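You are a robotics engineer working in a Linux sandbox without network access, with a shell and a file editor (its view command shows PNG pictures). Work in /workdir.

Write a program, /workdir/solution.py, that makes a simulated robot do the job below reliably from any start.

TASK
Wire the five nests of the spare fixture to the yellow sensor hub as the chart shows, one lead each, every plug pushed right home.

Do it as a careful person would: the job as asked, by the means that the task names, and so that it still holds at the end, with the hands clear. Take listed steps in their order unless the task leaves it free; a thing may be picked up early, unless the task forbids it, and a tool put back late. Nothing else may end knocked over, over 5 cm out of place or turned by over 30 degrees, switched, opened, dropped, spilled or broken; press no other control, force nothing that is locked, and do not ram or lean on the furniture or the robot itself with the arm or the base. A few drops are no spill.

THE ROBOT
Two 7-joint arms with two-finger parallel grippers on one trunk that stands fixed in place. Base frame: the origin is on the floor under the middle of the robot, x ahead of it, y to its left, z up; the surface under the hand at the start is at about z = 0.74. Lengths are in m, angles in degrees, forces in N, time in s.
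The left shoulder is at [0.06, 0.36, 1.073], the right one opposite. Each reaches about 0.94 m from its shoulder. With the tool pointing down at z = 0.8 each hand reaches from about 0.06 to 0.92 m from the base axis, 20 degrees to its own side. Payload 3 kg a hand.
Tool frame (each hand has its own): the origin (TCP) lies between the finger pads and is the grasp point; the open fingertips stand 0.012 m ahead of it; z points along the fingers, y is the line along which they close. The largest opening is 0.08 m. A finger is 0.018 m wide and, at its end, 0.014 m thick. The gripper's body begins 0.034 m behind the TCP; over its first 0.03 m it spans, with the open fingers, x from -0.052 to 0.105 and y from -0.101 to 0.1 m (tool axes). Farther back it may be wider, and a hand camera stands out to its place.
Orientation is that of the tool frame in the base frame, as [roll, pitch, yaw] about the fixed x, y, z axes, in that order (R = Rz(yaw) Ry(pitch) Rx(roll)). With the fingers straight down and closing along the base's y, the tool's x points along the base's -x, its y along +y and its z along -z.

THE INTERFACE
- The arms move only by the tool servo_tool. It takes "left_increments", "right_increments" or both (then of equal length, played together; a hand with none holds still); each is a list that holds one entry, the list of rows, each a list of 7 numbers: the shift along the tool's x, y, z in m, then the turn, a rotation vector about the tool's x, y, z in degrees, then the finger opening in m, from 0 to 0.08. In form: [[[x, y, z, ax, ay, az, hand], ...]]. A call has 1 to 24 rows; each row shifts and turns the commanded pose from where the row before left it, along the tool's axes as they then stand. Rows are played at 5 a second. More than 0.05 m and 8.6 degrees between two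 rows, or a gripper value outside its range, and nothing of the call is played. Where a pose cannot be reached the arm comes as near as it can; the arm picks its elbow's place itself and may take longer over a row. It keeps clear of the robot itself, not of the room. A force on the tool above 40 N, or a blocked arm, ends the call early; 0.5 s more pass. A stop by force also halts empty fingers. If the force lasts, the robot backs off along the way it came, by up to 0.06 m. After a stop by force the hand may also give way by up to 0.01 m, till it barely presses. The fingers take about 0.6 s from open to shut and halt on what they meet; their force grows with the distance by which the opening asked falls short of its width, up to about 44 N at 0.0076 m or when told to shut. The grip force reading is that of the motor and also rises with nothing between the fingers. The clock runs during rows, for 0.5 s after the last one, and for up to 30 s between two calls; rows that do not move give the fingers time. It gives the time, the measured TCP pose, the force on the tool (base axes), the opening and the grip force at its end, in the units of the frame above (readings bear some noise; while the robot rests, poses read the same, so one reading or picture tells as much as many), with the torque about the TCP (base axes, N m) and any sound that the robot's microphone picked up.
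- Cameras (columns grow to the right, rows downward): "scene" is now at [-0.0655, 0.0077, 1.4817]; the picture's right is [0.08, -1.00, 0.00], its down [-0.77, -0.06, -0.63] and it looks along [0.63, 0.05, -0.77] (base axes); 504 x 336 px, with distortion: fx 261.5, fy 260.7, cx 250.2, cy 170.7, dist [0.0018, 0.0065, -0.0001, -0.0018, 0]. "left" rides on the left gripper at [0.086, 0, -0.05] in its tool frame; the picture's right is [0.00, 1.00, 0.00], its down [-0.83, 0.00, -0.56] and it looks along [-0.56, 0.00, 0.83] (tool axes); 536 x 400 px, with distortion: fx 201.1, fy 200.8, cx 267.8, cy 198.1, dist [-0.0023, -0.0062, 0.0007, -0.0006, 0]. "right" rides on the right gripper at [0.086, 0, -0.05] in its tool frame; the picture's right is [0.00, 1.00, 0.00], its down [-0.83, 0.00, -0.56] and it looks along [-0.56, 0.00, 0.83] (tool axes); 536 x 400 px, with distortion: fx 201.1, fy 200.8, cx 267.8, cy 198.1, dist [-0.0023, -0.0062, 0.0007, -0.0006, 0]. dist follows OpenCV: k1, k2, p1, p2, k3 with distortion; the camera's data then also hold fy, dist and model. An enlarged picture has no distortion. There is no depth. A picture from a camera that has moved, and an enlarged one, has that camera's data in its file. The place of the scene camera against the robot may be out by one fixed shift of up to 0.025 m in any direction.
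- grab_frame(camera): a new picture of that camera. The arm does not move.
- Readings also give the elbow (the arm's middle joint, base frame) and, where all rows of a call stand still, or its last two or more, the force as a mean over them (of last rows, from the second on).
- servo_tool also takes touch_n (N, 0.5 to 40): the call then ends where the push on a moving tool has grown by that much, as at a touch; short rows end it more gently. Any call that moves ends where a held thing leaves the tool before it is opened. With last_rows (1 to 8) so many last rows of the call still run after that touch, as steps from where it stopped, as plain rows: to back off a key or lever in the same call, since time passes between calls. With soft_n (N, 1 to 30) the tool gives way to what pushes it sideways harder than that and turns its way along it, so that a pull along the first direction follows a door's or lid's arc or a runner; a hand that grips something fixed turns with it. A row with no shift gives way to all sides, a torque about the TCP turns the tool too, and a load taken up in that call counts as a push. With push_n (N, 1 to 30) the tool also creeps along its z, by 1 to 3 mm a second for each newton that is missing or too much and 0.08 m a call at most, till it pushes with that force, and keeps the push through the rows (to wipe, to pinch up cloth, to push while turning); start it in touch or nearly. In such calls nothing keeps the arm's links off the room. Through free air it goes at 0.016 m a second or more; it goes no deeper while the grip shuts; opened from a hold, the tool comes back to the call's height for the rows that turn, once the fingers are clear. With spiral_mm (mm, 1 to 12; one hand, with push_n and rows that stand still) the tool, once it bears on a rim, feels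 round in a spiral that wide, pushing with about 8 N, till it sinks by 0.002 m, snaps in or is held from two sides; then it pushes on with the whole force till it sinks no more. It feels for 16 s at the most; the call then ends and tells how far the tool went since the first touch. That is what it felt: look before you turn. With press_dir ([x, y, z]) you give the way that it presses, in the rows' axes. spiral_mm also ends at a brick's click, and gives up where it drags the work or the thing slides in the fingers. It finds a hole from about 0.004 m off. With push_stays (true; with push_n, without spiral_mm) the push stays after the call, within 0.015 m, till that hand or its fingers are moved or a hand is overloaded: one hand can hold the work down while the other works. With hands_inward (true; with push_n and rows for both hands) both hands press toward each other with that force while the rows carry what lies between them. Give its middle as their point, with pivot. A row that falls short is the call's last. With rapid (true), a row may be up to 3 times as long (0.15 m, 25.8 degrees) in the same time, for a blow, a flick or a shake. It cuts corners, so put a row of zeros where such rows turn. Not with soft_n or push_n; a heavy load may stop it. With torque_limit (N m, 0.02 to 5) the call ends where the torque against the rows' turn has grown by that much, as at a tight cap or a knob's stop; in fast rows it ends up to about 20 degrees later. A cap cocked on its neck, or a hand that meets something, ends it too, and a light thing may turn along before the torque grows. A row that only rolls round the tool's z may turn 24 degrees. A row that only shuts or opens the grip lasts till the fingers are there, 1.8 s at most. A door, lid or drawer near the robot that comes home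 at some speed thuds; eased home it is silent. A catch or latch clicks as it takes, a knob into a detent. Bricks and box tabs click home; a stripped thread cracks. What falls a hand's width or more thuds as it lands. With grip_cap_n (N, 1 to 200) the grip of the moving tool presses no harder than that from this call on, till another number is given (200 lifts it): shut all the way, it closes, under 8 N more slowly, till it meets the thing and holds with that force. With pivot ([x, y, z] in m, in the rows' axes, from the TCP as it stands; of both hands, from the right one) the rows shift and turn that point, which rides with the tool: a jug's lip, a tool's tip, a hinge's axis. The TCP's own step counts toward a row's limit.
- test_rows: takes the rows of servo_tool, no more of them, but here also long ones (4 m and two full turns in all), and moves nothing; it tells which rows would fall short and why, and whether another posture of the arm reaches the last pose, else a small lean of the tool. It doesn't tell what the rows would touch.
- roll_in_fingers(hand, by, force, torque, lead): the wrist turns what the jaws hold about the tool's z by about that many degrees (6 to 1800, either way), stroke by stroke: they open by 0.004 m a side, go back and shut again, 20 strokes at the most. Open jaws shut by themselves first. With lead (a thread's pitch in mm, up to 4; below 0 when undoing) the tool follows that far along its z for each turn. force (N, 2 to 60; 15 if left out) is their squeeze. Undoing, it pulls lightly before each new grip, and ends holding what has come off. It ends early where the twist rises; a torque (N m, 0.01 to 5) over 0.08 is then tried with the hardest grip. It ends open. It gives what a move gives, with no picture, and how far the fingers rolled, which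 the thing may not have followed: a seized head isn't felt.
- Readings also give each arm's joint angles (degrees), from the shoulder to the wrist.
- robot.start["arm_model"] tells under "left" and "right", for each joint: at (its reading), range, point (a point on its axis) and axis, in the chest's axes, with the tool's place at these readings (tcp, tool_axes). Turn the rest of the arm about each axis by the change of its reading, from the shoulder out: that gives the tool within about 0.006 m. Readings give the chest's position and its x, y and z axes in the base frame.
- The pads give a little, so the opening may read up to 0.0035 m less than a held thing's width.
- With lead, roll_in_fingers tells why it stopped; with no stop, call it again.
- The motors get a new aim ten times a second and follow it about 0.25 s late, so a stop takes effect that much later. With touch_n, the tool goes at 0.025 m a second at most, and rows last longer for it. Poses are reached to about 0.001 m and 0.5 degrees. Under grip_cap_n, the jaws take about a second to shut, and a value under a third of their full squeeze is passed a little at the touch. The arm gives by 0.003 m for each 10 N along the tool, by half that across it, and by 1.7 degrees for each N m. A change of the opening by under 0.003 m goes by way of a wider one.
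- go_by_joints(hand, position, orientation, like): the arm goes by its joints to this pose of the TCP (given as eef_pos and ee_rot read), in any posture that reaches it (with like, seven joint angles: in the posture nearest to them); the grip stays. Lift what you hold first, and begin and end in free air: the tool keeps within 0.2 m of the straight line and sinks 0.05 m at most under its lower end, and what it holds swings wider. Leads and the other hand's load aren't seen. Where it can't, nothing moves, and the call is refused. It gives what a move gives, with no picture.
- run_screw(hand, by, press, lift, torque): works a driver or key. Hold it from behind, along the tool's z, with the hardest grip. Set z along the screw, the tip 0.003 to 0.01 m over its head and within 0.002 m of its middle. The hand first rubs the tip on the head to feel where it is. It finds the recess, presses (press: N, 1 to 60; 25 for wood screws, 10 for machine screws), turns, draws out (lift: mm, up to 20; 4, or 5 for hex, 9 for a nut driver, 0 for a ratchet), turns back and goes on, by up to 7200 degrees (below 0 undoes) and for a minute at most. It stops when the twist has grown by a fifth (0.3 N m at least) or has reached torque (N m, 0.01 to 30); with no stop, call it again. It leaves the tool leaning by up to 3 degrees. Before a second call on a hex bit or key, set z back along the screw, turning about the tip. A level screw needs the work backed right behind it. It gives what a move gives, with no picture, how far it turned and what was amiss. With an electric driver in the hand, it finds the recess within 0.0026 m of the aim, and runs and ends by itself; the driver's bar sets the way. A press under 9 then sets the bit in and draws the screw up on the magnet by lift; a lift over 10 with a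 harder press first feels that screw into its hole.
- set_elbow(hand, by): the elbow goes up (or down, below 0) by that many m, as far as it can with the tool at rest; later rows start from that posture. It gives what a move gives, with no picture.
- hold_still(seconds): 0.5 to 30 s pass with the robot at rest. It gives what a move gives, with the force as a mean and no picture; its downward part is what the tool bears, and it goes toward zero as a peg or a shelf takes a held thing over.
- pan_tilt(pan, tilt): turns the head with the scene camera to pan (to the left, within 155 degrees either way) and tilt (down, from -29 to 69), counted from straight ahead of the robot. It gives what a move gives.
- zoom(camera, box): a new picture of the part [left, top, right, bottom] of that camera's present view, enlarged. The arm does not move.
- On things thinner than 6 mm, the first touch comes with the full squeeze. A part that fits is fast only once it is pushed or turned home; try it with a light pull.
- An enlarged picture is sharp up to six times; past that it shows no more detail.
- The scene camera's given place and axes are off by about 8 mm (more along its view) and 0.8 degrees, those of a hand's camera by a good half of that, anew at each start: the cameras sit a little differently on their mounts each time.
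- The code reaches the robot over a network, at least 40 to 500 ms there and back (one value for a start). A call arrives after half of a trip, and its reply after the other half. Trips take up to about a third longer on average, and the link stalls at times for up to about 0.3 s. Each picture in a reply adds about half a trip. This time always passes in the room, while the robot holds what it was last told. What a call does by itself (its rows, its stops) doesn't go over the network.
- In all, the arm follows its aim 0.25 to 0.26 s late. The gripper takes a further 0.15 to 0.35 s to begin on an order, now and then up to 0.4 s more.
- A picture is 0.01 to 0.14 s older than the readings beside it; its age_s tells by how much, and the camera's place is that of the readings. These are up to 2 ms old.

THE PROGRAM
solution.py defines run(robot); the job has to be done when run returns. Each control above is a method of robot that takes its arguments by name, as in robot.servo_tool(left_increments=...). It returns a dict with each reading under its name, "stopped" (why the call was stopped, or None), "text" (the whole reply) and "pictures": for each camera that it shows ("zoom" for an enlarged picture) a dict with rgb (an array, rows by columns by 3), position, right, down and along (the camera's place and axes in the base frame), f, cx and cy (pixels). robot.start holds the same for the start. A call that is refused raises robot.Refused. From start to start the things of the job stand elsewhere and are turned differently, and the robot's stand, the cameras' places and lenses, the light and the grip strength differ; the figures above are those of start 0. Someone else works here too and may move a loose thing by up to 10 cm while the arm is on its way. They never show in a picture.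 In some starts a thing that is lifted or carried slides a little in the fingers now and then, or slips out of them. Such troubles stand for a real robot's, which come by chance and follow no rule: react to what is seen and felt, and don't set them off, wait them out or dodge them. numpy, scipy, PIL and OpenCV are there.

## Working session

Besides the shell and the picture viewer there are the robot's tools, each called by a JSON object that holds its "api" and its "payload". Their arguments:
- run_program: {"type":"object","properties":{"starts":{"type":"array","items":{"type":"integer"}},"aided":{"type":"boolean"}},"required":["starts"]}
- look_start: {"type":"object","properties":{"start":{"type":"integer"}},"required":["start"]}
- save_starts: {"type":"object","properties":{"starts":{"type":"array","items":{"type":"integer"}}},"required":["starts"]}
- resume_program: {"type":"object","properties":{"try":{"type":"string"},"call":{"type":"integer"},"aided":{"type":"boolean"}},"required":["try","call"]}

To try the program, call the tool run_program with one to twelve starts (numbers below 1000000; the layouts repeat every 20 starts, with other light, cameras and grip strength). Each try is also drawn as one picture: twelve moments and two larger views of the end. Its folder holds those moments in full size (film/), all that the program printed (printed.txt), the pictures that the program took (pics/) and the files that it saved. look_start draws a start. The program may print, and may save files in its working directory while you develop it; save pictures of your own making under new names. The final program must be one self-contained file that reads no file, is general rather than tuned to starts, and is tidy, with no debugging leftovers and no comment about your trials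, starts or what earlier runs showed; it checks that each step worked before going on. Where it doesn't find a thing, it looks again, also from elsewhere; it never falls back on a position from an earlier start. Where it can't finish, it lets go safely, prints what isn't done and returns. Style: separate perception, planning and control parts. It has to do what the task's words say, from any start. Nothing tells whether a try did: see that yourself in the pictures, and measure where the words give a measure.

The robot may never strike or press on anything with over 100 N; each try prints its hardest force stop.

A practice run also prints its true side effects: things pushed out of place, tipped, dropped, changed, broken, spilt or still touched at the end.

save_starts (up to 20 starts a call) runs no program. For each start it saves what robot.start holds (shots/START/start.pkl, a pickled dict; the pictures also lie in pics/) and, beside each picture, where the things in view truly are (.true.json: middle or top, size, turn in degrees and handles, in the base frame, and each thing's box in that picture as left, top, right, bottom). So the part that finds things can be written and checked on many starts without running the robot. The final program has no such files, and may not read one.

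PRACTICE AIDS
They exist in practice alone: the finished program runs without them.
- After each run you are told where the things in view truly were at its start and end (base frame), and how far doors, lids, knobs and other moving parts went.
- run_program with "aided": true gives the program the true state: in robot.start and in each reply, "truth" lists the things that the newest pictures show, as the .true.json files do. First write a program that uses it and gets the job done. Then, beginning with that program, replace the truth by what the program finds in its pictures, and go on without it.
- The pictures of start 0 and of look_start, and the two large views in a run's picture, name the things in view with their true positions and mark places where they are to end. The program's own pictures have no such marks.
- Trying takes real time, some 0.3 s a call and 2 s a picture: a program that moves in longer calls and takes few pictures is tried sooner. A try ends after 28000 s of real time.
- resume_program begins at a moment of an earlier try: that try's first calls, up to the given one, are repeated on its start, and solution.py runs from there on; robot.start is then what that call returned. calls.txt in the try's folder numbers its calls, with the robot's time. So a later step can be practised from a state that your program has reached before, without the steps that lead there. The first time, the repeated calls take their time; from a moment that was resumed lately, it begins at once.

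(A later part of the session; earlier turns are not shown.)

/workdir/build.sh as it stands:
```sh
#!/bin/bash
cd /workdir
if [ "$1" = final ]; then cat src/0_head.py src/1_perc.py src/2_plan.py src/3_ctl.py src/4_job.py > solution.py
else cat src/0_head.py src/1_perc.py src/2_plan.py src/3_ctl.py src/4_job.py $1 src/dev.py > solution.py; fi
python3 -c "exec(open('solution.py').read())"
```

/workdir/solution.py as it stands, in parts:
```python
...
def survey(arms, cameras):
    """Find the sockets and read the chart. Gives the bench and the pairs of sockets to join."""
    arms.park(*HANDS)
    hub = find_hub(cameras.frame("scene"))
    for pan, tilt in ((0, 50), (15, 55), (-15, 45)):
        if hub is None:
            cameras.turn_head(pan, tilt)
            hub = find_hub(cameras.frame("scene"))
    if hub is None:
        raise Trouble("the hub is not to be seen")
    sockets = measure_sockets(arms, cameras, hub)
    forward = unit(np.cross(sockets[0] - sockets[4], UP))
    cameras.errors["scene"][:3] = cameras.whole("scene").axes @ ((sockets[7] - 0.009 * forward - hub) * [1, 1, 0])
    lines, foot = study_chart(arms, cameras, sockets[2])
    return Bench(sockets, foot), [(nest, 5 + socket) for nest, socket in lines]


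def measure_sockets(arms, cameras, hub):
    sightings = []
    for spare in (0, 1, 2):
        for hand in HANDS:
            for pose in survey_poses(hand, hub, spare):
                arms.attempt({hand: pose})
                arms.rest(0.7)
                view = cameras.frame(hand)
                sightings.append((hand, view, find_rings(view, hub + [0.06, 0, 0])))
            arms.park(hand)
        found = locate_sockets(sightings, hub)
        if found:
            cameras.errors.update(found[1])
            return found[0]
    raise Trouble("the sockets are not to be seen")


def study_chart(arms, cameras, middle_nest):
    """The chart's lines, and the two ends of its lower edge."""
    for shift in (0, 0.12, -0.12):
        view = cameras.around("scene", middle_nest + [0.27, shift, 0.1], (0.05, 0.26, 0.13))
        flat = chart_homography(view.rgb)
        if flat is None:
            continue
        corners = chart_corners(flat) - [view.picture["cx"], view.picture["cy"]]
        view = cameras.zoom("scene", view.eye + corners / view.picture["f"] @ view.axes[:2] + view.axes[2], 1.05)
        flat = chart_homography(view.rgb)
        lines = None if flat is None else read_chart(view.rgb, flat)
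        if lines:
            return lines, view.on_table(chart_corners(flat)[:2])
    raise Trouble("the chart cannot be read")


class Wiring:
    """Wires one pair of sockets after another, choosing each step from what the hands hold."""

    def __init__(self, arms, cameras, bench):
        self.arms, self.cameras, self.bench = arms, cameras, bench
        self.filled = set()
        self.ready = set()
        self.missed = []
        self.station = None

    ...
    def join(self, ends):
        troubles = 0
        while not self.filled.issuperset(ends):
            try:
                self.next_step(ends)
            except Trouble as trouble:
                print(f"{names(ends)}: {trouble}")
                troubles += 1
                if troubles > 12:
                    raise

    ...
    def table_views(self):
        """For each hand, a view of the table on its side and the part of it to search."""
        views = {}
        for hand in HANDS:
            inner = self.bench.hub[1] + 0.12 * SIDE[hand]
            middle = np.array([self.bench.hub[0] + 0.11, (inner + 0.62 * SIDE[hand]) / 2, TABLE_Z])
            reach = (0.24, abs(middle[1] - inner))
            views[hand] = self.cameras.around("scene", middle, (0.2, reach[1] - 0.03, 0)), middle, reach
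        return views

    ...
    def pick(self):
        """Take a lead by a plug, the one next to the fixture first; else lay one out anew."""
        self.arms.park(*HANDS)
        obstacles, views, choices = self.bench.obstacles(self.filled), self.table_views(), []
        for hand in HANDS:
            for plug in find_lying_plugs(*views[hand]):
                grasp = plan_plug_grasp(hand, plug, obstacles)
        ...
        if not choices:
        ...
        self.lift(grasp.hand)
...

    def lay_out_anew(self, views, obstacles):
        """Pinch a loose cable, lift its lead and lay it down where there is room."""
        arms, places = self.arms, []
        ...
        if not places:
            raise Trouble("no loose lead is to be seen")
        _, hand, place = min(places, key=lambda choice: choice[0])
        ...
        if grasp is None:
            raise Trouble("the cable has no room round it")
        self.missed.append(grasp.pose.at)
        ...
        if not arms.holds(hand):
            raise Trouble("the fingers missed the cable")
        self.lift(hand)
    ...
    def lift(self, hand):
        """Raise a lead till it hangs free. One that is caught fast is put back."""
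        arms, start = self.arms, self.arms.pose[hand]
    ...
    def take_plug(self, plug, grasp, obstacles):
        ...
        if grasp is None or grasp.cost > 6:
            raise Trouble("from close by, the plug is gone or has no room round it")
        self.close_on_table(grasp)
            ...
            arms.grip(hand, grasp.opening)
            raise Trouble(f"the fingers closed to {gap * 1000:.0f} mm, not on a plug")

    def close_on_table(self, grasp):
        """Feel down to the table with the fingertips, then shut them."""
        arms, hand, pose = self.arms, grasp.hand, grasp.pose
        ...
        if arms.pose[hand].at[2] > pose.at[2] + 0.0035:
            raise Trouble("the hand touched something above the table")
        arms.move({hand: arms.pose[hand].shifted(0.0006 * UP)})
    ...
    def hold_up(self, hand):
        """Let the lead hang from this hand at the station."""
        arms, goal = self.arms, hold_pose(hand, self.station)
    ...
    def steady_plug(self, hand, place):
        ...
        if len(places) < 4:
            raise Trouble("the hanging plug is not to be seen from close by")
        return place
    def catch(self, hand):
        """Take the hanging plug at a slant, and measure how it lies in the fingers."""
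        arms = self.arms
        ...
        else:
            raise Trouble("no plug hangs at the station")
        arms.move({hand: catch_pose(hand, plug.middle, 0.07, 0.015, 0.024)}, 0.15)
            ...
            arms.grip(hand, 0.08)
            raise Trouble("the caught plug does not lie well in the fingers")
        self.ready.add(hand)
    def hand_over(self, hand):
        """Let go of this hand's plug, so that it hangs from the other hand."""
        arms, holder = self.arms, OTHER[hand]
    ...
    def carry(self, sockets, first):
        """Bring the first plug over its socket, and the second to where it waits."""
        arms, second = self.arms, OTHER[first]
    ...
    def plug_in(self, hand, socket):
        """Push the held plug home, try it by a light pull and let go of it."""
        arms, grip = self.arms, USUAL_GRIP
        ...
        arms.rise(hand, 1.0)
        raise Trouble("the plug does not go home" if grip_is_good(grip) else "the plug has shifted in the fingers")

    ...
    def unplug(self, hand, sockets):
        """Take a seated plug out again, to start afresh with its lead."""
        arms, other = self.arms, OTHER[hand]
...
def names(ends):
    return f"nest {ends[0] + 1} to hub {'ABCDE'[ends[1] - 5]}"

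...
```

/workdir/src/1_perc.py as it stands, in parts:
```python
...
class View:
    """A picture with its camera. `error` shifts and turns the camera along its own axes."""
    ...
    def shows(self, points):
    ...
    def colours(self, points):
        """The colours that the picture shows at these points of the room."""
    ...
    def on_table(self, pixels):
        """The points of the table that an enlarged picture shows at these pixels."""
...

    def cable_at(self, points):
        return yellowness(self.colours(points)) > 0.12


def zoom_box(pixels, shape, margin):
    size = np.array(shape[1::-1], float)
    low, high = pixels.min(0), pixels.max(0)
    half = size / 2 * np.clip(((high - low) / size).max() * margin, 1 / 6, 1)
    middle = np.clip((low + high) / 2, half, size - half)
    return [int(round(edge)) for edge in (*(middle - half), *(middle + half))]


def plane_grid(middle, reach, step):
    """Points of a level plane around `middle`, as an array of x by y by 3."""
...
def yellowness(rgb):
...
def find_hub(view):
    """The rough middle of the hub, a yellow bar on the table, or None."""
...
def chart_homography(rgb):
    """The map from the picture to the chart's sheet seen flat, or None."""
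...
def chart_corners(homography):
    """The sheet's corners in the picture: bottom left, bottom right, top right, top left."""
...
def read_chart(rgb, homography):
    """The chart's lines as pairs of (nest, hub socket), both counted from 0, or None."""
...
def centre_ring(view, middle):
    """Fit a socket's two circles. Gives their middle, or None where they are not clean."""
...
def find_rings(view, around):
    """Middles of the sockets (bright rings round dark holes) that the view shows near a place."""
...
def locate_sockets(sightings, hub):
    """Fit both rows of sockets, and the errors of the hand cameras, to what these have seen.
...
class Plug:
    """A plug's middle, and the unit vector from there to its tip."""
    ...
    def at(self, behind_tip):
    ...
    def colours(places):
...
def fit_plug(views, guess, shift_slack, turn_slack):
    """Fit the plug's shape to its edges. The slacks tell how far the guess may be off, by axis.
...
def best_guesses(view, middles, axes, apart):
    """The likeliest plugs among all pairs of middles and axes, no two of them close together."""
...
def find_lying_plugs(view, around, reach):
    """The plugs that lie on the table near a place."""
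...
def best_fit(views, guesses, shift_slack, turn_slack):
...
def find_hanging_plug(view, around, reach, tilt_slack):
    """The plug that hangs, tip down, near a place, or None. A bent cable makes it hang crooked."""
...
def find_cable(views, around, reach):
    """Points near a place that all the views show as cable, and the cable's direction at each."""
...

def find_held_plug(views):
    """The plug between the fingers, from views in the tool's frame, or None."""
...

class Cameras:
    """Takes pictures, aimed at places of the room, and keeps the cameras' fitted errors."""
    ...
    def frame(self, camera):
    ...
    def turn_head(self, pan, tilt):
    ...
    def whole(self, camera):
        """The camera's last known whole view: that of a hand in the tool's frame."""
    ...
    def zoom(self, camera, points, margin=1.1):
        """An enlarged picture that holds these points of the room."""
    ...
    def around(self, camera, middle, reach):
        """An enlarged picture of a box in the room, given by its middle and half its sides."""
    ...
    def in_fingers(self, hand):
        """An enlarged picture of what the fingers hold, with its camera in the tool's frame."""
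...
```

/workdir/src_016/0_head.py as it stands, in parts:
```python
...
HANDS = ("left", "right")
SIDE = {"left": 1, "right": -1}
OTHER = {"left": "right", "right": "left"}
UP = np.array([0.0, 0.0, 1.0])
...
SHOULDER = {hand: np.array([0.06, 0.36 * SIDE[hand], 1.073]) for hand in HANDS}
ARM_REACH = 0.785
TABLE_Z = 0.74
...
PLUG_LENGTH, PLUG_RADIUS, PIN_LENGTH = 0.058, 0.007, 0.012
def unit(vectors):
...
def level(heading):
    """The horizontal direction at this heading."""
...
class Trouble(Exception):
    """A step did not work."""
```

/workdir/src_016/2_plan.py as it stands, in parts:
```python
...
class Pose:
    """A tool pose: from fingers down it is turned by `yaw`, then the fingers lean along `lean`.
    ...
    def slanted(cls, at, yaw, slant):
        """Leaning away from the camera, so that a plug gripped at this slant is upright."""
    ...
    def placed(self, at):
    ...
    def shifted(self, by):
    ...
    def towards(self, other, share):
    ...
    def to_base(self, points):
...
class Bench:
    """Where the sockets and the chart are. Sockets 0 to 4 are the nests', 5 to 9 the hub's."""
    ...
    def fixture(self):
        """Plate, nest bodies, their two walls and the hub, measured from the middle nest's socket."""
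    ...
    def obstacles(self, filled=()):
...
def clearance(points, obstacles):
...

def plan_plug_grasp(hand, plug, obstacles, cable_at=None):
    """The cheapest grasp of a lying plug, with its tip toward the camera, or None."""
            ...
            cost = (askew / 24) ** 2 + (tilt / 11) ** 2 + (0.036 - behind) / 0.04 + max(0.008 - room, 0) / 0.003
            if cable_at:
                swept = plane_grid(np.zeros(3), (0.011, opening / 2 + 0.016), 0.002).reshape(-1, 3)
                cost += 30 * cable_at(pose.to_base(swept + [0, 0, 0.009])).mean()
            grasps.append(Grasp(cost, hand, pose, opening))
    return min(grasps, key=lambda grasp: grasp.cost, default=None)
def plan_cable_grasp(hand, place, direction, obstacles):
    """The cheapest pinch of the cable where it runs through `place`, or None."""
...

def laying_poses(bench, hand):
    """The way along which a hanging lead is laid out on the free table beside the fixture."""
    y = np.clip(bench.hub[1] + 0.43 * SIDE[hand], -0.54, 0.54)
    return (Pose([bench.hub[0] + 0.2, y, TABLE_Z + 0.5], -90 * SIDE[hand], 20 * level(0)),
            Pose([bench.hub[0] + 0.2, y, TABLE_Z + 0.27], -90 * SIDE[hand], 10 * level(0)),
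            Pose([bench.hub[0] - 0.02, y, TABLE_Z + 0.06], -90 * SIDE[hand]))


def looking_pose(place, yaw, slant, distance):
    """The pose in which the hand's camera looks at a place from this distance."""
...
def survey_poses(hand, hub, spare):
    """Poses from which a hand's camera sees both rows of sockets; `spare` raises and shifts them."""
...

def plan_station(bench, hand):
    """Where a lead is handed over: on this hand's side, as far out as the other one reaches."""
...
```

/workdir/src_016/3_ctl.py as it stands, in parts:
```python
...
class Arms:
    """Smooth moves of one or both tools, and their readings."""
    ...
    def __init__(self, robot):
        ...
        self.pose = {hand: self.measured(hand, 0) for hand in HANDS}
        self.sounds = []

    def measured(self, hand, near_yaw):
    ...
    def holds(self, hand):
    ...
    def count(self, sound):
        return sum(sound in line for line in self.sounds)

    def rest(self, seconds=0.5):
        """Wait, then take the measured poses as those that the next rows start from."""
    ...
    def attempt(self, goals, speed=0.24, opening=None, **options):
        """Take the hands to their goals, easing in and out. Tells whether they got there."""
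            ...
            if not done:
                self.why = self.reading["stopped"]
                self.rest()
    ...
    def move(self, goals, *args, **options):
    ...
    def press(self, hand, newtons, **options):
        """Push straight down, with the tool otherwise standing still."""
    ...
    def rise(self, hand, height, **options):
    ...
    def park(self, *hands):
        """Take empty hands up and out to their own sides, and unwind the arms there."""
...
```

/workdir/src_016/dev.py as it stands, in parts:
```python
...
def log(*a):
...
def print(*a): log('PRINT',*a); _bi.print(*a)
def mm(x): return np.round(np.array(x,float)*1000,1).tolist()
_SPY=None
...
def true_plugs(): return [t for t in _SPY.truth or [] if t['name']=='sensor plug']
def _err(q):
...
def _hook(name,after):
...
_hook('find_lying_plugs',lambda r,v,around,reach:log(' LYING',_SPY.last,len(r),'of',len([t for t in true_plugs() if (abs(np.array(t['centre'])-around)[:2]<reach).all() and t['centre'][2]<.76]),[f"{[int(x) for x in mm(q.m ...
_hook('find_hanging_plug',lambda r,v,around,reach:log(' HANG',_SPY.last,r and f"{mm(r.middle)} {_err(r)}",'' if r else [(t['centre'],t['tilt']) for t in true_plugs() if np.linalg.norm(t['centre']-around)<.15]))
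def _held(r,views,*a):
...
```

View /workdir/tmp/m.png

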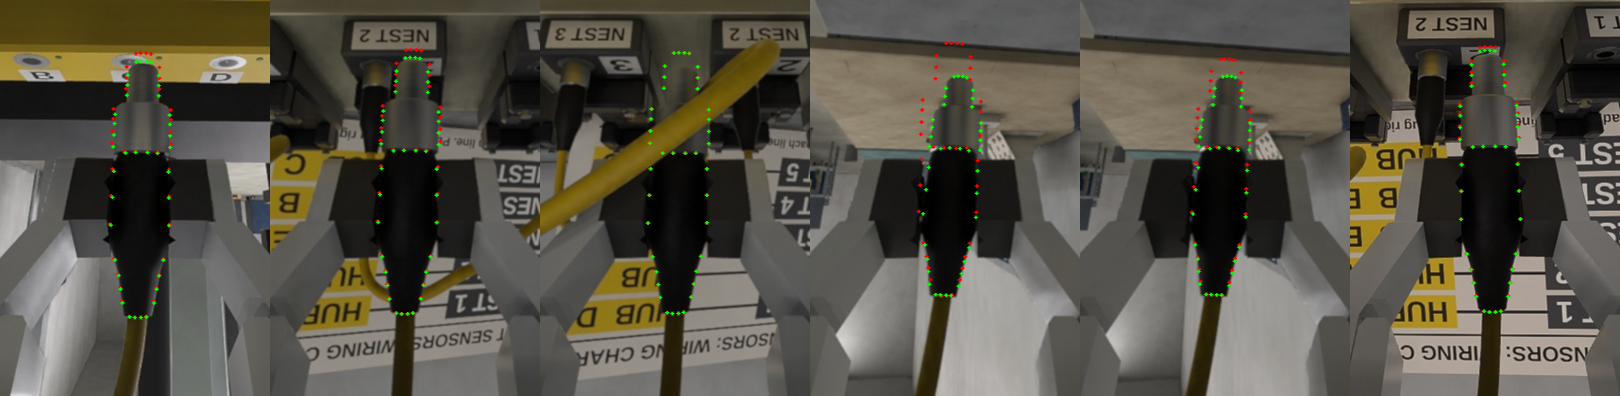

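```bash
cd /workdir; python3 - <<'E'
s=open('src/1_perc.py').read()
a=s.index('def find_held_plug'); b=s.index('class Cameras')
s=s[:a]+'''def find_held_plug(views, known=None):
    """The plug between the fingers, from views in the tool's frame, or None.

    `known` is how it lay before; that is preferred unless the views speak clearly against it.
    """
    middles = np.stack(np.meshgrid(np.arange(-0.014, 0.021, 0.002), np.arange(-0.001, 0.0011, 0.001),
                                   np.arange(-0.004, 0.027, 0.0015)), -1).reshape(-1, 3)
    axes = [np.array([np.sin(slant), 0, np.cos(slant)]) for slant in np.radians((8, 16, 24, 32, 40))]
    guesses = [guess for axis in axes for guess in best_guesses(views[-1], middles, [axis], 1)]
    guesses += [Plug(np.array([x, 0, depth]), axes[2]) for x in (-0.005, 0.002) for depth in (0.008, 0.012, 0.016)]
    plug, share = best_fit(views, guesses, (0.01, 0.002, 0.01), (3, 12, 3))
    if known:
        same, same_share = fit_plug(views, known, (0.0004, 0.001, 0.0004), (2, 1, 2))
        if same_share > share - 0.1:
            plug, share = same, same_share
    return plug if share > 0.45 else None


def plug_is_home(view, mouth):
    """True if a plug is right home in this socket, False if it is raised or gone, else None."""
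    guesses = [Plug(mouth + (PLUG_LENGTH / 2 - depth) * UP, -UP) for depth in (PIN_LENGTH, 0.007, 0.002)]
    plug, share = best_fit([view], guesses, (0.001, 0.001, 0.004), (2, 2, 2))
    if share > 0.4:
        return mouth[2] - plug.at(0)[2] > PIN_LENGTH - 0.0035
    return None if centre_ring(view, mouth) is None else False


'''+s[b:]
s=s.replace('''    def cable_at(self, points):
        return yellowness(self.colours(points)) > 0.12
''','''    def cable_at(self, points):
        return yellowness(self.colours(points)) > 0.12

    def upright(self):
        """An enlarged picture, turned round if it stands on its head."""
        if self.axes[1] @ UP < 0:
            return self
        height, width = self.rgb.shape[:2]
        return View({**self.picture, "rgb": self.rgb[::-1, ::-1].copy(), "position": self.eye,
                     "right": -self.axes[0], "down": -self.axes[1], "along": self.axes[2],
                     "cx": width - 1 - self.picture["cx"], "cy": height - 1 - self.picture["cy"]})
''')
open('src/1_perc.py','w').write(s)

s=open('src/2_plan.py').read()
s=s.replace('''def plan_plug_grasp(hand, plug, obstacles, cable_at=None):''','''def plan_plug_grasp(hand, plug, obstacles, cable_at):''')
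s=s.replace('''            if cable_at:
                swept = plane_grid(np.zeros(3), (0.011, opening / 2 + 0.016), 0.002).reshape(-1, 3)
                cost += 30 * cable_at(pose.to_base(swept + [0, 0, 0.009])).mean()
''','''            swept = plane_grid(np.array([0, 0, 0.009]), (0.011, opening / 2 + 0.016), 0.002).reshape(-1, 3)
            cost += min(60 * cable_at(pose.to_base(swept)).mean(), 3)
''')
a=s.index('def laying_poses'); b=s.index('def looking_pose')
s=s[:a]+'''def laying_poses(bench, hand):
    """The sloping way along which a hanging lead is laid out on the free table beside the fixture."""
    x, y = bench.hub[0], np.clip(bench.hub[1] + 0.43 * SIDE[hand], -0.54, 0.54)
    return (Pose([min(x + 0.28, 0.76), y, TABLE_Z + 0.6], -90 * SIDE[hand], 45 * level(0)),
            Pose([x - 0.03, y, TABLE_Z + 0.06], -90 * SIDE[hand]))


'''+s[b:]
a=s.index('def plan_station')
s=s[:a]+'''def inspection_poses(bench):
    """Hands and poses from which the seated plugs are seen from the side, over the cables."""
    middle = (bench.hub + bench.sockets[2]) / 2 + 0.02 * UP
    return [(hand, looking_pose(middle + [0, aside * SIDE[hand], 0], yaw * SIDE[hand], 10, 0.32))
            for yaw, aside in ((-20, 0.05), (-55, 0.07)) for hand in HANDS]


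def plan_station(bench, hand):
    """Where a lead is handed over: on this hand's side, as far out as the other one reaches."""
    x = min(bench.hub[0] + 0.05, 0.58)
    across = np.sqrt(ARM_REACH ** 2 - (x - SHOULDER[hand][0]) ** 2) - abs(SHOULDER[hand][1])
    return np.array([x, SIDE[hand] * across, 1.01])


def hold_pose(hand, station):
    """The pose, with the camera on top, from which a lead's far plug hangs near the station."""
    ahead = level(-50 * SIDE[hand])
    return Pose(station + 0.04 * ahead + 0.43 * UP, -230 * SIDE[hand], 70 * ahead)


def cable_side(hand, socket):
    """On which side, along the tool's y, the cable is to pass the box that stands out of the palm.

    It is the side that faces the other hand at the socket; on the far side it would be hooked.
    """
    return SIDE[hand] * (1 if socket < 5 else -1)


def hanging_plug(hold, side):
    """Where the far plug is expected. `side` is the cable's side, or 0 if picked off the table."""
    if side:
        return Plug(hold.to_base([0, 0.024 * side, -0.095]) - 0.417 * UP, -UP)
    return Plug(hold.to_base([0, 0, -0.013]) - 0.47 * UP, -UP)


def catch_pose(hand, plug, side, back=0.0, up=0.0, aside=0.0):
    """The pose in which the fingers close on a hanging plug at a slant, or one short of it."""
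    yaw = -80 * SIDE[hand]
    ahead, across = level(yaw), side * level(yaw + 90)
    slant = np.clip(29 + np.degrees(np.arctan2(plug.axis @ ahead, -plug.axis[2])), 18, 58)
    place = plug.middle - 0.0115 * plug.axis - (back + 0.001) * ahead + up * UP - aside * across
    return Pose(place, yaw, slant * ahead + 12 * across)


def release_pose(hand, plug):
    """The pose in which a plug picked off the table already stands much as it will hang."""
    return Pose.slanted(plug.middle + 0.022 * UP, -80 * SIDE[hand], 72)


def halfway_pose(hand, station):
    """Between holding and catching, and to the hand's own side, so that the two pass each other."""
    return Pose(station + [0, 0.13 * SIDE[hand], 0.2], -155 * SIDE[hand], 48 * level(-60 * SIDE[hand]))


USUAL_GRIP = Plug(np.array([0.004, 0, 0.011]), unit([0.46, 0, 0.89]))


def slant_of(grip):
    return np.degrees(np.arctan2(grip.axis[0], grip.axis[2]))


def grip_is_good(grip):
    """Whether a plug that lies like this in the tool's frame can be pushed into a socket."""
    if grip is None:
        return False
    across_pads = grip.middle[0] - (grip.middle[2] - 0.003) * grip.axis[0] / grip.axis[2]
    return 14 < slant_of(grip) < 39 and 0.003 < grip.middle[2] < 0.018 and abs(across_pads) < 0.008


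def socket_yaw(hand, socket):
    """The hand stays outside the two rows: behind a nest's socket, in front of the hub's."""
    return -180 * SIDE[hand] if socket < 5 else 0


def plugging_pose(hand, grip, bench, socket):
    """The pose in which the held plug stands upright with its tip in the socket's mouth."""
    pose = Pose.slanted(bench.sockets[socket], socket_yaw(hand, socket), min(slant_of(grip), 30))
    return pose.placed(pose.to_base(-grip.at(0)))


def waiting_pose(hand, bench, sockets):
    """Where a hand keeps its plug, with the cable slack, while the other one works at its socket."""
    yaw = socket_yaw(hand, sockets[hand])
    place = [bench.sockets[sockets[hand]][0], bench.sockets[sockets[OTHER[hand]]][1] + 0.19 * SIDE[hand], 0.96]
    return Pose.slanted(place - 0.02 * level(yaw), yaw, 12)


def exit_poses(start):
    """Poses from which to rise off a plug: with the palm's box level or lowered, cables slide off it."""
    place = start.at - 0.02 * level(start.yaw) + 0.035 * UP
    return [Pose.slanted(place, start.yaw + turn, slant) for turn, slant in ((0, 0), (40, -20), (-40, -20), (0, 25))]


def share_sockets(bench, ends):
    """Which hand takes which of two sockets, so that the arms do not cross."""
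    return dict(zip(HANDS, sorted(ends, key=lambda socket: -bench.sockets[socket][1])))
'''
open('src/2_plan.py','w').write(s)

s=open('src/3_ctl.py').read()
s=s.replace('''        self.sounds = []
''','''        self.sounds, self.last_stop = [], None
''').replace('self.why','self.last_stop')
s=s.replace('''        return sum(sound in line for line in self.sounds)''','''        return sum(line.count(sound) for line in self.sounds)''')
open('src/3_ctl.py','w').write(s)
E
cat > src/4_job.py <<'E'


# ----------------------------------------------------------------------------------- the job

def survey(arms, cameras):
    """Find the sockets and read the chart. Gives the bench and the pairs of sockets to join."""
    arms.park(*HANDS)
    hub = find_hub(cameras.frame("scene"))
    for pan, tilt in ((0, 50), (15, 55), (-15, 45)):
        if hub is None:
            cameras.turn_head(pan, tilt)
            hub = find_hub(cameras.frame("scene"))
    if hub is None:
        raise Trouble("the hub is not to be seen")
    sockets = measure_sockets(arms, cameras, hub)
    forward = unit(np.cross(sockets[0] - sockets[4], UP))
    cameras.errors["scene"][:3] = cameras.whole("scene").axes @ ((sockets[7] - 0.009 * forward - hub) * [1, 1, 0])
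    lines, foot = study_chart(arms, cameras, sockets[2])
    return Bench(sockets, foot), [(nest, 5 + socket) for nest, socket in lines]


def measure_sockets(arms, cameras, hub):
    sightings = []
    for spare in (0, 1, 2):
        for hand in HANDS:
            for pose in survey_poses(hand, hub, spare):
                arms.attempt({hand: pose})
                arms.rest(0.7)
                view = cameras.frame(hand)
                sightings.append((hand, view, find_rings(view, hub + [0.06, 0, 0])))
            arms.park(hand)
        found = locate_sockets(sightings, hub)
        if found:
            cameras.errors.update(found[1])
            return found[0]
    raise Trouble("the sockets are not to be seen")


def study_chart(arms, cameras, middle_nest):
    """The chart's lines, and the two ends of its lower edge."""
    for camera, shift in product(("scene", *HANDS), (0, 0.12, -0.12)):
        middle = middle_nest + [0.27, shift, 0.1]
        if camera in HANDS:
            arms.park(OTHER[camera])
            arms.attempt({camera: looking_pose(middle, 0, 20, 0.45)})
            arms.rest()
        view = cameras.around(camera, middle, (0.05, 0.26, 0.13)).upright()
        flat = chart_homography(view.rgb)
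        if flat is None:
            continue
        corners = chart_corners(flat) - [view.picture["cx"], view.picture["cy"]]
        rays = corners / view.picture["f"] @ view.axes[:2] + view.axes[2]
        view = cameras.zoom(camera, view.eye + rays, 1.05).upright()
        flat = chart_homography(view.rgb)
        lines = None if flat is None else read_chart(view.rgb, flat)
        if lines:
            return lines, view.on_table(chart_corners(flat)[:2])
    raise Trouble("the chart cannot be read")


class Wiring:
    """Wires one pair of sockets after another, choosing each step from what the hands hold."""

    MAX_TROUBLES, MAX_CATCHES = 20, 3

    def __init__(self, arms, cameras, bench, pairs):
        self.arms, self.cameras, self.bench = arms, cameras, bench
        self.pairs = sorted(pairs, key=lambda ends: abs(ends[0] - 1.9))
        self.filled = set()
        self.grips = {}
        self.missed = []
        self.sockets = self.station = None
        self.troubles = self.catches = self.pops = 0

    def unfinished(self):
        return [ends for ends in self.pairs if not self.filled.issuperset(ends)]

    def holders(self):
        """The hands that hold something. `grips` keeps those whose plug lies fit for a socket."""
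        self.arms.rest()
        holders = [hand for hand in HANDS if self.arms.holds(hand)]
        self.grips = {hand: grip for hand, grip in self.grips.items() if hand in holders}
        return holders

    def wire_all(self):
        while self.unfinished():
            self.join(max(self.unfinished(), key=lambda ends: len(self.filled.intersection(ends))))
            if self.arms.count("pop") > self.pops or not self.unfinished():
                self.inspect()

    def join(self, ends):
        self.sockets = share_sockets(self.bench, ends)
        while not self.filled.issuperset(ends):
            try:
                self.next_step()
            except (Trouble, self.arms.robot.Refused) as trouble:
                print(f"{names(ends)}: {trouble}")
                self.troubles += 1
                if self.troubles >= self.MAX_TROUBLES:
                    raise Trouble("too many steps have failed") from trouble

    def next_step(self):
        holders = self.holders()
        loose = [hand for hand in HANDS if self.sockets[hand] not in self.filled]
        if len(loose) == 1 and loose[0] in self.grips:
            self.plug_in(loose[0])
        elif len(loose) == 1:
            self.unplug(OTHER[loose[0]])
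        elif not holders:
            self.pick()
        elif len(holders) == 1 and self.catches >= self.MAX_CATCHES:
            self.lay_down(holders[0])
        elif len(holders) == 1:
            self.hold_up(holders[0])
            self.catch(OTHER[holders[0]])
        elif len(self.grips) < 2:
            self.hand_over(min(HANDS, key=lambda hand: hand in self.grips))
        else:
            hand = min(HANDS, key=self.sockets.get)
            self.carry(hand)
            self.plug_in(hand)

    def inspect(self):
        """Look at the seated plugs, and strike out those that are no longer right home."""
        doubtful, out = set(self.filled), set()
        self.pops = self.arms.count("pop")
        for hand, pose in inspection_poses(self.bench):
            if not doubtful:
                break
            self.arms.attempt({hand: pose})
            self.arms.rest()
            for socket in sorted(doubtful):
                mouth = self.bench.sockets[socket]
                home = plug_is_home(self.cameras.around(hand, mouth + 0.02 * UP, (0.02, 0.02, 0.03)), mouth)
                if home:
                    doubtful.remove(socket)
                elif home is not None:
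                    out.add(socket)
            self.arms.park(hand)
        self.filled -= out & doubtful

    def let_go(self):
        """Put down whatever the hands still hold."""
        holders = self.holders()
        if len(holders) == 2:
            self.hand_over(holders.pop())
        for hand in holders:
            if self.filled.isdisjoint(self.sockets.values()):
                self.lay_down(hand)
            else:
                self.put_down(hand, Pose(self.bench.hub + [-0.07, 0, 0.03], self.arms.pose[hand].yaw))

    # Taking a lead from the table

    def table_views(self, by_hand):
        """For each hand, a view of the table on its side and the part of it to search."""
        views = {}
        for hand in HANDS:
            inner = self.bench.hub[1] + 0.12 * SIDE[hand]
            middle = np.array([self.bench.hub[0] + 0.11, (inner + 0.62 * SIDE[hand]) / 2, TABLE_Z])
            reach = (0.24, abs(middle[1] - inner))
            if by_hand:
                self.arms.attempt({hand: looking_pose(middle, -90 * SIDE[hand], -22, 0.45)})
                self.arms.rest()
            view = self.cameras.around(hand if by_hand else "scene", middle, (0.2, reach[1] - 0.03, 0))
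            views[hand] = view, middle, reach
            if by_hand:
                self.arms.park(hand)
        return views

    def misses_at(self, place):
        return sum(np.linalg.norm(place - missed) < 0.03 for missed in self.missed)

    def pick(self):
        """Take a lead by a plug, the one next to the fixture first; else lay one out anew."""
        self.arms.park(*HANDS)
        obstacles, choices, self.catches = self.bench.obstacles(self.filled), [], 0
        for by_hand in (False, True):
            views = self.table_views(by_hand)
            for hand, (view, middle, reach) in views.items():
                for plug in find_lying_plugs(view, middle, reach):
                    grasp = plan_plug_grasp(hand, plug, obstacles, view.cable_at)
                    misses, distance = self.misses_at(plug.middle), abs(plug.middle[1] - self.bench.hub[1])
                    if grasp and misses < 2:
                        choices.append((0.3 * grasp.cost + 3 * misses + 4 * distance, plug, grasp))
            if choices:
                break
        else:
            return self.lay_out_anew(views, obstacles)
        _, plug, grasp = min(choices, key=lambda choice: choice[0])
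        self.missed.append(plug.middle)
        self.station = plan_station(self.bench, grasp.hand)
        self.take_plug(plug, grasp, obstacles)
        self.lift(grasp.hand)
        self.missed.pop()

    def take_plug(self, plug, grasp, obstacles):
        arms, hand = self.arms, grasp.hand
        above = Pose(grasp.pose.at, grasp.pose.yaw)
        arms.move({hand: above.shifted(0.27 * UP)}, opening={hand: 0.08})
        arms.move({hand: above.shifted(0.1 * UP)})
        arms.rest()
        view = self.cameras.around(hand, plug.middle, (0.07, 0.07, 0))
        seen = find_lying_plugs(view, plug.middle, (0.06, 0.06))
        grasps = [plan_plug_grasp(hand, near, obstacles, view.cable_at) for near in seen]
        grasp = min(filter(None, grasps), key=lambda grasp: grasp.cost, default=None)
        if grasp is None or grasp.cost > 6:
            raise Trouble("from close by, the plug is gone or has no room round it")
        self.close_on_table(grasp)
        gap = arms.gap(hand)
        if not 0.011 < gap < 0.0165:
            arms.grip(hand, grasp.opening)
            raise Trouble(f"the fingers closed to {gap * 1000:.0f} mm, not on a plug")

    def close_on_table(self, grasp):
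        """Feel down to the table with the fingertips, then shut them."""
        arms, hand, pose = self.arms, grasp.hand, grasp.pose
        arms.move({hand: pose.shifted(0.06 * UP)}, opening={hand: grasp.opening})
        arms.move({hand: pose.shifted(0.022 * UP)}, 0.1)
        arms.rest()
        arms.attempt({hand: pose.shifted(0.004 * UP)}, 0.025, touch_n=3)
        if arms.pose[hand].at[2] < pose.at[2] + 0.005:
            arms.attempt({hand: pose.shifted(-0.004 * UP)}, 0.012, touch_n=3)
        arms.rest()
        if arms.pose[hand].at[2] > pose.at[2] + 0.0035:
            raise Trouble("the hand touched something above the table")
        arms.move({hand: arms.pose[hand].shifted(0.0006 * UP)})
        arms.grip(hand, 0)

    def lay_out_anew(self, views, obstacles):
        """Pinch a loose cable, lift its lead and lay it down where there is room."""
        arms, places = self.arms, []
        for hand, (view, middle, reach) in views.items():
            grid = plane_grid(middle, reach, 0.004).reshape(-1, 3)
            for place in grid[view.cable_at(grid) & view.shows(grid)]:
                if place[0] < self.bench.hub[0] + 0.25:
                    room = min(clearance(place, obstacles), 0.1)
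                    places.append((self.misses_at(place) * 0.1 - room, hand, place))
        if not places:
            raise Trouble("no loose lead is to be seen")
        _, hand, place = min(places, key=lambda choice: choice[0])
        self.missed.append(place)
        views = []
        for yaw, slant in ((-90, -10), (-30, -10), (-150, -10), (-90, -45)):
            arms.attempt({hand: looking_pose(place, yaw * SIDE[hand], slant, 0.33)})
            arms.rest()
            views.append(self.cameras.around(hand, place + 0.03 * UP, (0.08, 0.08, 0.03)))
        grasps = [plan_cable_grasp(hand, *piece, obstacles) for piece in find_cable(views, place, 0.08)]
        grasp = min(filter(None, grasps), default=None,
                    key=lambda grasp: grasp.cost + 2 * self.misses_at(grasp.pose.at))
        if grasp is None:
            raise Trouble("the cable has no room round it")
        self.missed.append(grasp.pose.at)
        arms.move({hand: grasp.pose.placed([*grasp.pose.at[:2], 1.0])}, opening={hand: grasp.opening})
        self.close_on_table(grasp)
        if not arms.holds(hand):
            raise Trouble("the fingers missed the cable")
        self.lift(hand)
        self.lay_down(hand)

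    def lift(self, hand):
        """Raise a lead till it hangs free. One that is caught fast is put back."""
        arms, start = self.arms, self.arms.pose[hand]
        top = Pose([min(start.at[0], 0.6), start.at[1], TABLE_Z + 0.54], start.yaw, 25 * level(0))
        for goal in (start.shifted(0.1 * UP), top):
            if not arms.attempt({hand: goal}, 0.1, touch_n=5):
                if not arms.holds(hand):
                    raise Trouble("the lead has slipped out")
                arms.attempt({hand: start.shifted(0.02 * UP)}, 0.1)
                arms.grip(hand, 0.03)
                raise Trouble("the lead is caught fast")

    def lay_down(self, hand):
        high, low = laying_poses(self.bench, hand)
        self.arms.park(OTHER[hand])
        self.arms.move({hand: high}, 0.12)
        self.put_down(hand, low)

    def put_down(self, hand, low):
        self.arms.move({hand: low}, 0.12)
        self.arms.attempt({hand: low.shifted(-0.04 * UP)}, 0.05, touch_n=2.5)
        self.arms.grip(hand, 0.04)
        self.arms.park(hand)

    # Getting both plugs into the fingers at the right slant

    def expected_plug(self, holder):
        side = cable_side(holder, self.sockets[holder]) if holder in self.grips else 0
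        return hanging_plug(hold_pose(holder, self.station), side)

    def hold_up(self, hand):
        """Let the lead hang from this hand at the station."""
        arms, goal = self.arms, hold_pose(hand, self.station)
        if np.linalg.norm(arms.pose[hand].at - goal.at) > 0.05:
            arms.park(OTHER[hand])
            if arms.pose[hand].at[2] < TABLE_Z + 0.4:
                self.lift(hand)
            arms.move({hand: goal}, 0.12)

    def steady_plug(self, hand, place):
        """The hanging plug, once it has stopped swinging."""
        plugs = []
        for look in range(14):
            self.arms.rest((0.5, 0.85)[look % 2] if look < 6 else 2 + 0.35 * (look % 2))
            reach = 0.03 if plugs else 0.045
            plug = find_hanging_plug(self.cameras.around(hand, place, (0.015, 0.015, reach + 0.025)), place, reach, 12)
            if plug:
                plugs.append(plug)
                place = np.mean([plug.middle for plug in plugs[-4:]], axis=0)
                if len(plugs) > 2 and np.ptp([plug.middle for plug in plugs[-3:]], axis=0).max() < 0.005:
                    place = np.mean([plug.middle for plug in plugs[-3:]], axis=0)
                    break
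            elif look > len(plugs) + 2:
                break
        if len(plugs) < 3:
            raise Trouble("the hanging plug is not to be seen from close by")
        return Plug(place, unit(np.median([plug.axis for plug in plugs[-5:]], axis=0)))

    def catch(self, hand):
        """Take the hanging plug at a slant, and measure how it lies in the fingers."""
        arms, side, expected = self.arms, cable_side(hand, self.sockets[hand]), self.expected_plug(OTHER[hand])
        self.catches += 1
        for back, up, aside in ((0.12, 0.04, 0.02), (0.16, 0.02, -0.04), (0.16, 0.1, 0.07)):
            arms.move({hand: catch_pose(hand, expected, side, back, up, aside)}, opening={hand: 0.08})
            arms.rest(1)
            rough = find_hanging_plug(self.cameras.frame(hand), expected.middle, 0.09, 2)
            if rough:
                break
        else:
            raise Trouble("no plug hangs at the station")
        arms.move({hand: catch_pose(hand, Plug(rough.middle, -UP), side, 0.07, 0.015, 0.022)}, 0.15)
        plug = self.steady_plug(hand, rough.middle)
        arms.move({hand: catch_pose(hand, plug, side, aside=0.022)}, 0.08)
        arms.move({hand: catch_pose(hand, plug, side)}, 0.03, opening={hand: 0.032})
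        arms.grip(hand, 0)
        arms.rest()
        grip = find_held_plug([self.cameras.in_fingers(hand)])
        if not (0.012 < arms.gap(hand) < 0.016 and grip_is_good(grip)):
            arms.grip(hand, 0.08)
            raise Trouble("the caught plug does not lie well in the fingers")
        self.grips[hand], self.catches = grip, 0

    def hand_over(self, hand):
        """Let go of this hand's plug, so that it hangs from the other hand."""
        arms, holder = self.arms, OTHER[hand]
        arms.move({each: halfway_pose(each, self.station) for each in HANDS})
        arms.move({holder: hold_pose(holder, self.station), hand: release_pose(hand, self.expected_plug(holder))})
        if not arms.holds(holder):
            raise Trouble("the upper plug has slipped out")
        arms.grip(hand, 0.026)
        arms.rest(1.5)
        arms.grip(hand, 0.08)

    # Plugging

    def carry(self, first):
        """Bring the first plug over its socket, and the second to where it waits."""
        arms, second = self.arms, OTHER[first]
        goals = {first: plugging_pose(first, self.grips[first], self.bench, self.sockets[first]).shifted(0.15 * UP),
                 second: waiting_pose(second, self.bench, self.sockets)}
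        arms.move({hand: goals[hand].towards(arms.pose[hand], 0.5).placed(
            self.station + [0, 0.13 * SIDE[hand], 0.17]) for hand in HANDS})
        arms.move({hand: Pose.slanted([*goal.at[:2], 1.07], goal.yaw, 10) for hand, goal in goals.items()})
        arms.move(goals)

    def plug_in(self, hand):
        """Push the held plug home, try it by a light pull and let go of it."""
        arms, socket, grip = self.arms, self.sockets[hand], self.grips[hand]
        for spiral, known in ((4, grip), (6, None), (8, None)):
            views = []
            for height in (0.13, 0.06):
                arms.move({hand: plugging_pose(hand, grip, self.bench, socket).shifted(height * UP)}, 0.15)
                arms.rest()
                views.append(self.cameras.in_fingers(hand))
            grip = find_held_plug(views, known)
            if not (arms.holds(hand) and grip_is_good(grip)):
                break
            if self.push_home(hand, plugging_pose(hand, grip, self.bench, socket), spiral):
                pops = arms.count("pop")
                self.withdraw(hand)
                if arms.count("pop") > pops and arms.holds(OTHER[hand]):
                    raise Trouble("the plug was pulled out again")
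                return self.filled.add(socket)
        del self.grips[hand]
        arms.rise(hand, 0.96)
        raise Trouble("the plug does not go home" if grip_is_good(grip) else "the plug has shifted in the fingers")

    def push_home(self, hand, mouth, spiral):
        arms = self.arms
        arms.move({hand: mouth.shifted(0.015 * UP)}, 0.06)
        arms.rest()
        arms.attempt({hand: mouth.shifted(0.003 * UP)}, 0.025, touch_n=4)
        arms.press(hand, 20, spiral_mm=spiral)
        if mouth.at[2] - arms.pose[hand].at[2] < 0.007:
            return False
        if arms.attempt({hand: arms.pose[hand].shifted(0.003 * UP)}, 0.003, touch_n=3.5):
            return False
        arms.press(hand, 18)
        return True

    def withdraw(self, hand):
        """Let go of a seated plug and rise. If a cable holds the hand back, try another way out."""
        arms = self.arms
        arms.grip(hand, 0.028)
        seat = arms.pose[hand]
        clear = seat.shifted(-0.03 * seat.axes[:, 2] - 0.015 * level(seat.yaw))
        arms.attempt({hand: clear}, 0.05, touch_n=6)
        for low in exit_poses(clear):
            arms.attempt({hand: low}, 0.05, touch_n=4)
            if arms.rise(hand, 0.98, speed=0.05, touch_n=4):
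                break
            arms.attempt({hand: arms.pose[hand].placed(low.at)}, 0.05)
        arms.park(hand)

    def unplug(self, hand):
        """Take a seated plug out again, to start afresh with its lead."""
        arms, other, socket = self.arms, OTHER[hand], self.sockets[hand]
        if arms.holds(other):
            arms.move({other: waiting_pose(other, self.bench, self.sockets)})
        else:
            arms.park(other)
        seat = plugging_pose(hand, USUAL_GRIP, self.bench, socket).shifted(-PIN_LENGTH * UP)
        side = cable_side(hand, socket) * seat.axes[:, 1]
        outside = seat.shifted(0.035 * (UP - level(seat.yaw)))
        arms.rise(hand, 1.0)
        arms.move({hand: outside.shifted(0.2 * UP)}, opening={hand: 0.036})
        arms.move({hand: outside.shifted(0.06 * UP)}, 0.15)
        arms.rest()
        for goal in (outside, seat.shifted(0.01 * UP - 0.008 * side), seat):
            arms.move({hand: goal}, 0.05, touch_n=8)
        arms.grip(hand, 0)
        if not 0.012 < arms.gap(hand) < 0.0165:
            if not arms.holds(hand):
                self.filled.discard(socket)
            self.withdraw(hand)
            raise Trouble("the fingers did not close on a seated plug")
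        self.filled.discard(socket)
        arms.move({hand: seat.shifted(0.03 * UP)}, 0.03)
        arms.rise(hand, 0.96, speed=0.1, touch_n=5)
        grip = find_held_plug([self.cameras.in_fingers(hand)])
        if grip_is_good(grip):
            self.grips[hand] = grip


def names(ends):
    return f"nest {ends[0] + 1} to hub {'ABCDE'[ends[1] - 5]}"


def run(robot):
    arms, wiring = Arms(robot), None
    cameras = Cameras(robot, arms)
    try:
        wiring = Wiring(arms, cameras, *survey(arms, cameras))
        wiring.wire_all()
        print("All five leads are wired.")
    except (Trouble, robot.Refused) as trouble:
        left = ", ".join(map(names, wiring.unfinished())) if wiring else "all five leads"
        print(f"Giving up, as {trouble}. Not done: {left}.")
        with suppress(Trouble, robot.Refused):
            if wiring:
                wiring.let_go()
    arms.park(*HANDS)
E
python3 t9.py | tail -15
```

```text
016_start0/p/0722 ([7.2, 0.6, 8.6], 33) true [5.9, -0.3, 8.4] 30 9
016_start4/p/0105 ([-6.8, 0.2, 15.6], 25) true [-8.1, -1.2, 16.4] 23 9
016_start4/p/0330 ([9.9, 0.3, 8.7], 35) true [4.6, 0.5, 10.9] 27 1
016_start4/p/0684 ([-4.7, 0.5, 17.8], 16) true [-4.3, 1.1, 17.5] 18 13
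016_start4/p/0701 ([-4.6, 0.5, 17.2], 17) true [-4.2, 0.8, 16.8] 18 13
016_start4/p/0718 ([-4.8, 0.3, 17.4], 17) true [-5.5, 0.9, 17.0] 19 12
016_start4/p/0735 ([-4.8, 0.2, 15.9], 17) true [-4.8, 0.4, 15.5] 19 12
016_start4/p/0752 ([-4.3, 0.1, 17.2], 17) true [-4.3, 0.6, 16.3] 18 13
016_start4/p/0796 ([-1.1, 1.6, 4.8], -5) true [-3.2, 0.5, 6.6] -5 34
016_start4/p/0831 ([5.3, 1.3, 4.8], 6) true [-5.9, -0.4, 6.4] -8 37
016_start4/p/0875 ([-3.8, 1.2, 6.3], -2) true [-5.1, 0.3, 6.9] -5 34
016_start4/p/0902 ([0.4, 1.4, 6.6], 3) true [-0.3, 0.6, 7.2] 0 29
016_start4/p/0979 ([0.1, 1.0, 8.2], 2) true [-0.6, 0.1, 7.8] -2 31
016_start8/p/0274 ([9.5, 0.6, 8.7], 34) true [6.1, -0.2, 10.9] 25 3
[ 1.0428  1.5131  2.364   4.1017 11.504 ]
```

```bash
cd /workdir; python3 - <<'E'
s=open('src/dev.py').read()
s=s.replace("""_hook('find_hanging_plug',lambda r,v,around,reach:log(' HANG',_SPY.last,r and f"{mm(r.middle)} {_err(r)}",""","""_hook('find_hanging_plug',lambda r,v,around,reach,slack:log(' HANG',_SPY.last,r and f"{mm(r.middle)} {_err(r)} ax{np.round(r.axis[:2],2).tolist()}"+(f" exp{mm(around)}" if slack<5 else ''),""")
s+="""_hook('plug_is_home',lambda r,v,m:log(' HOME',_SPY.last,r,[int(x) for x in mm(m[:2])],[t['centre'][2] for t in true_plugs() if np.linalg.norm((t['centre']-m)[:2])<.01]))
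"""
open('src/dev.py','w').write(s)
E
cat > src/x2.py <<'E'

_init=Wiring.__init__
def _i(self,*a):
    _init(self,*a); self.pairs=[p for p in self.pairs if p[0]==3]; self.MAX_TROUBLES=3
    if self.bench.hub[0]<.45 or self.bench.hub[0]>.55:
        for hand,v in self.table_views(True).items(): find_lying_plugs(*v)
Wiring.__init__=_i
_sc=study_chart
def study_chart(arms,cameras,m):
    r=_sc(arms,cameras,m)
    if m[0]<.53 or m[0]>.63:
        global product
        old=product
        product=lambda *a,**k: old(*a,**k) if k or a[0][0]!='scene' else old(HANDS[int(m[1]<-.03):],a[1])
        try: q=_sc(arms,cameras,m); log('BYHAND',q[0]==r[0],mm(q[1]-r[1]))
        except Trouble: log('BYHAND failed')
        product=old; arms.park(*HANDS)
    return r
E
./build.sh src/x2.py; python3 -m pyflakes solution.py 2>&1 | head
```

```text
python3.13: No module named pyflakes
```

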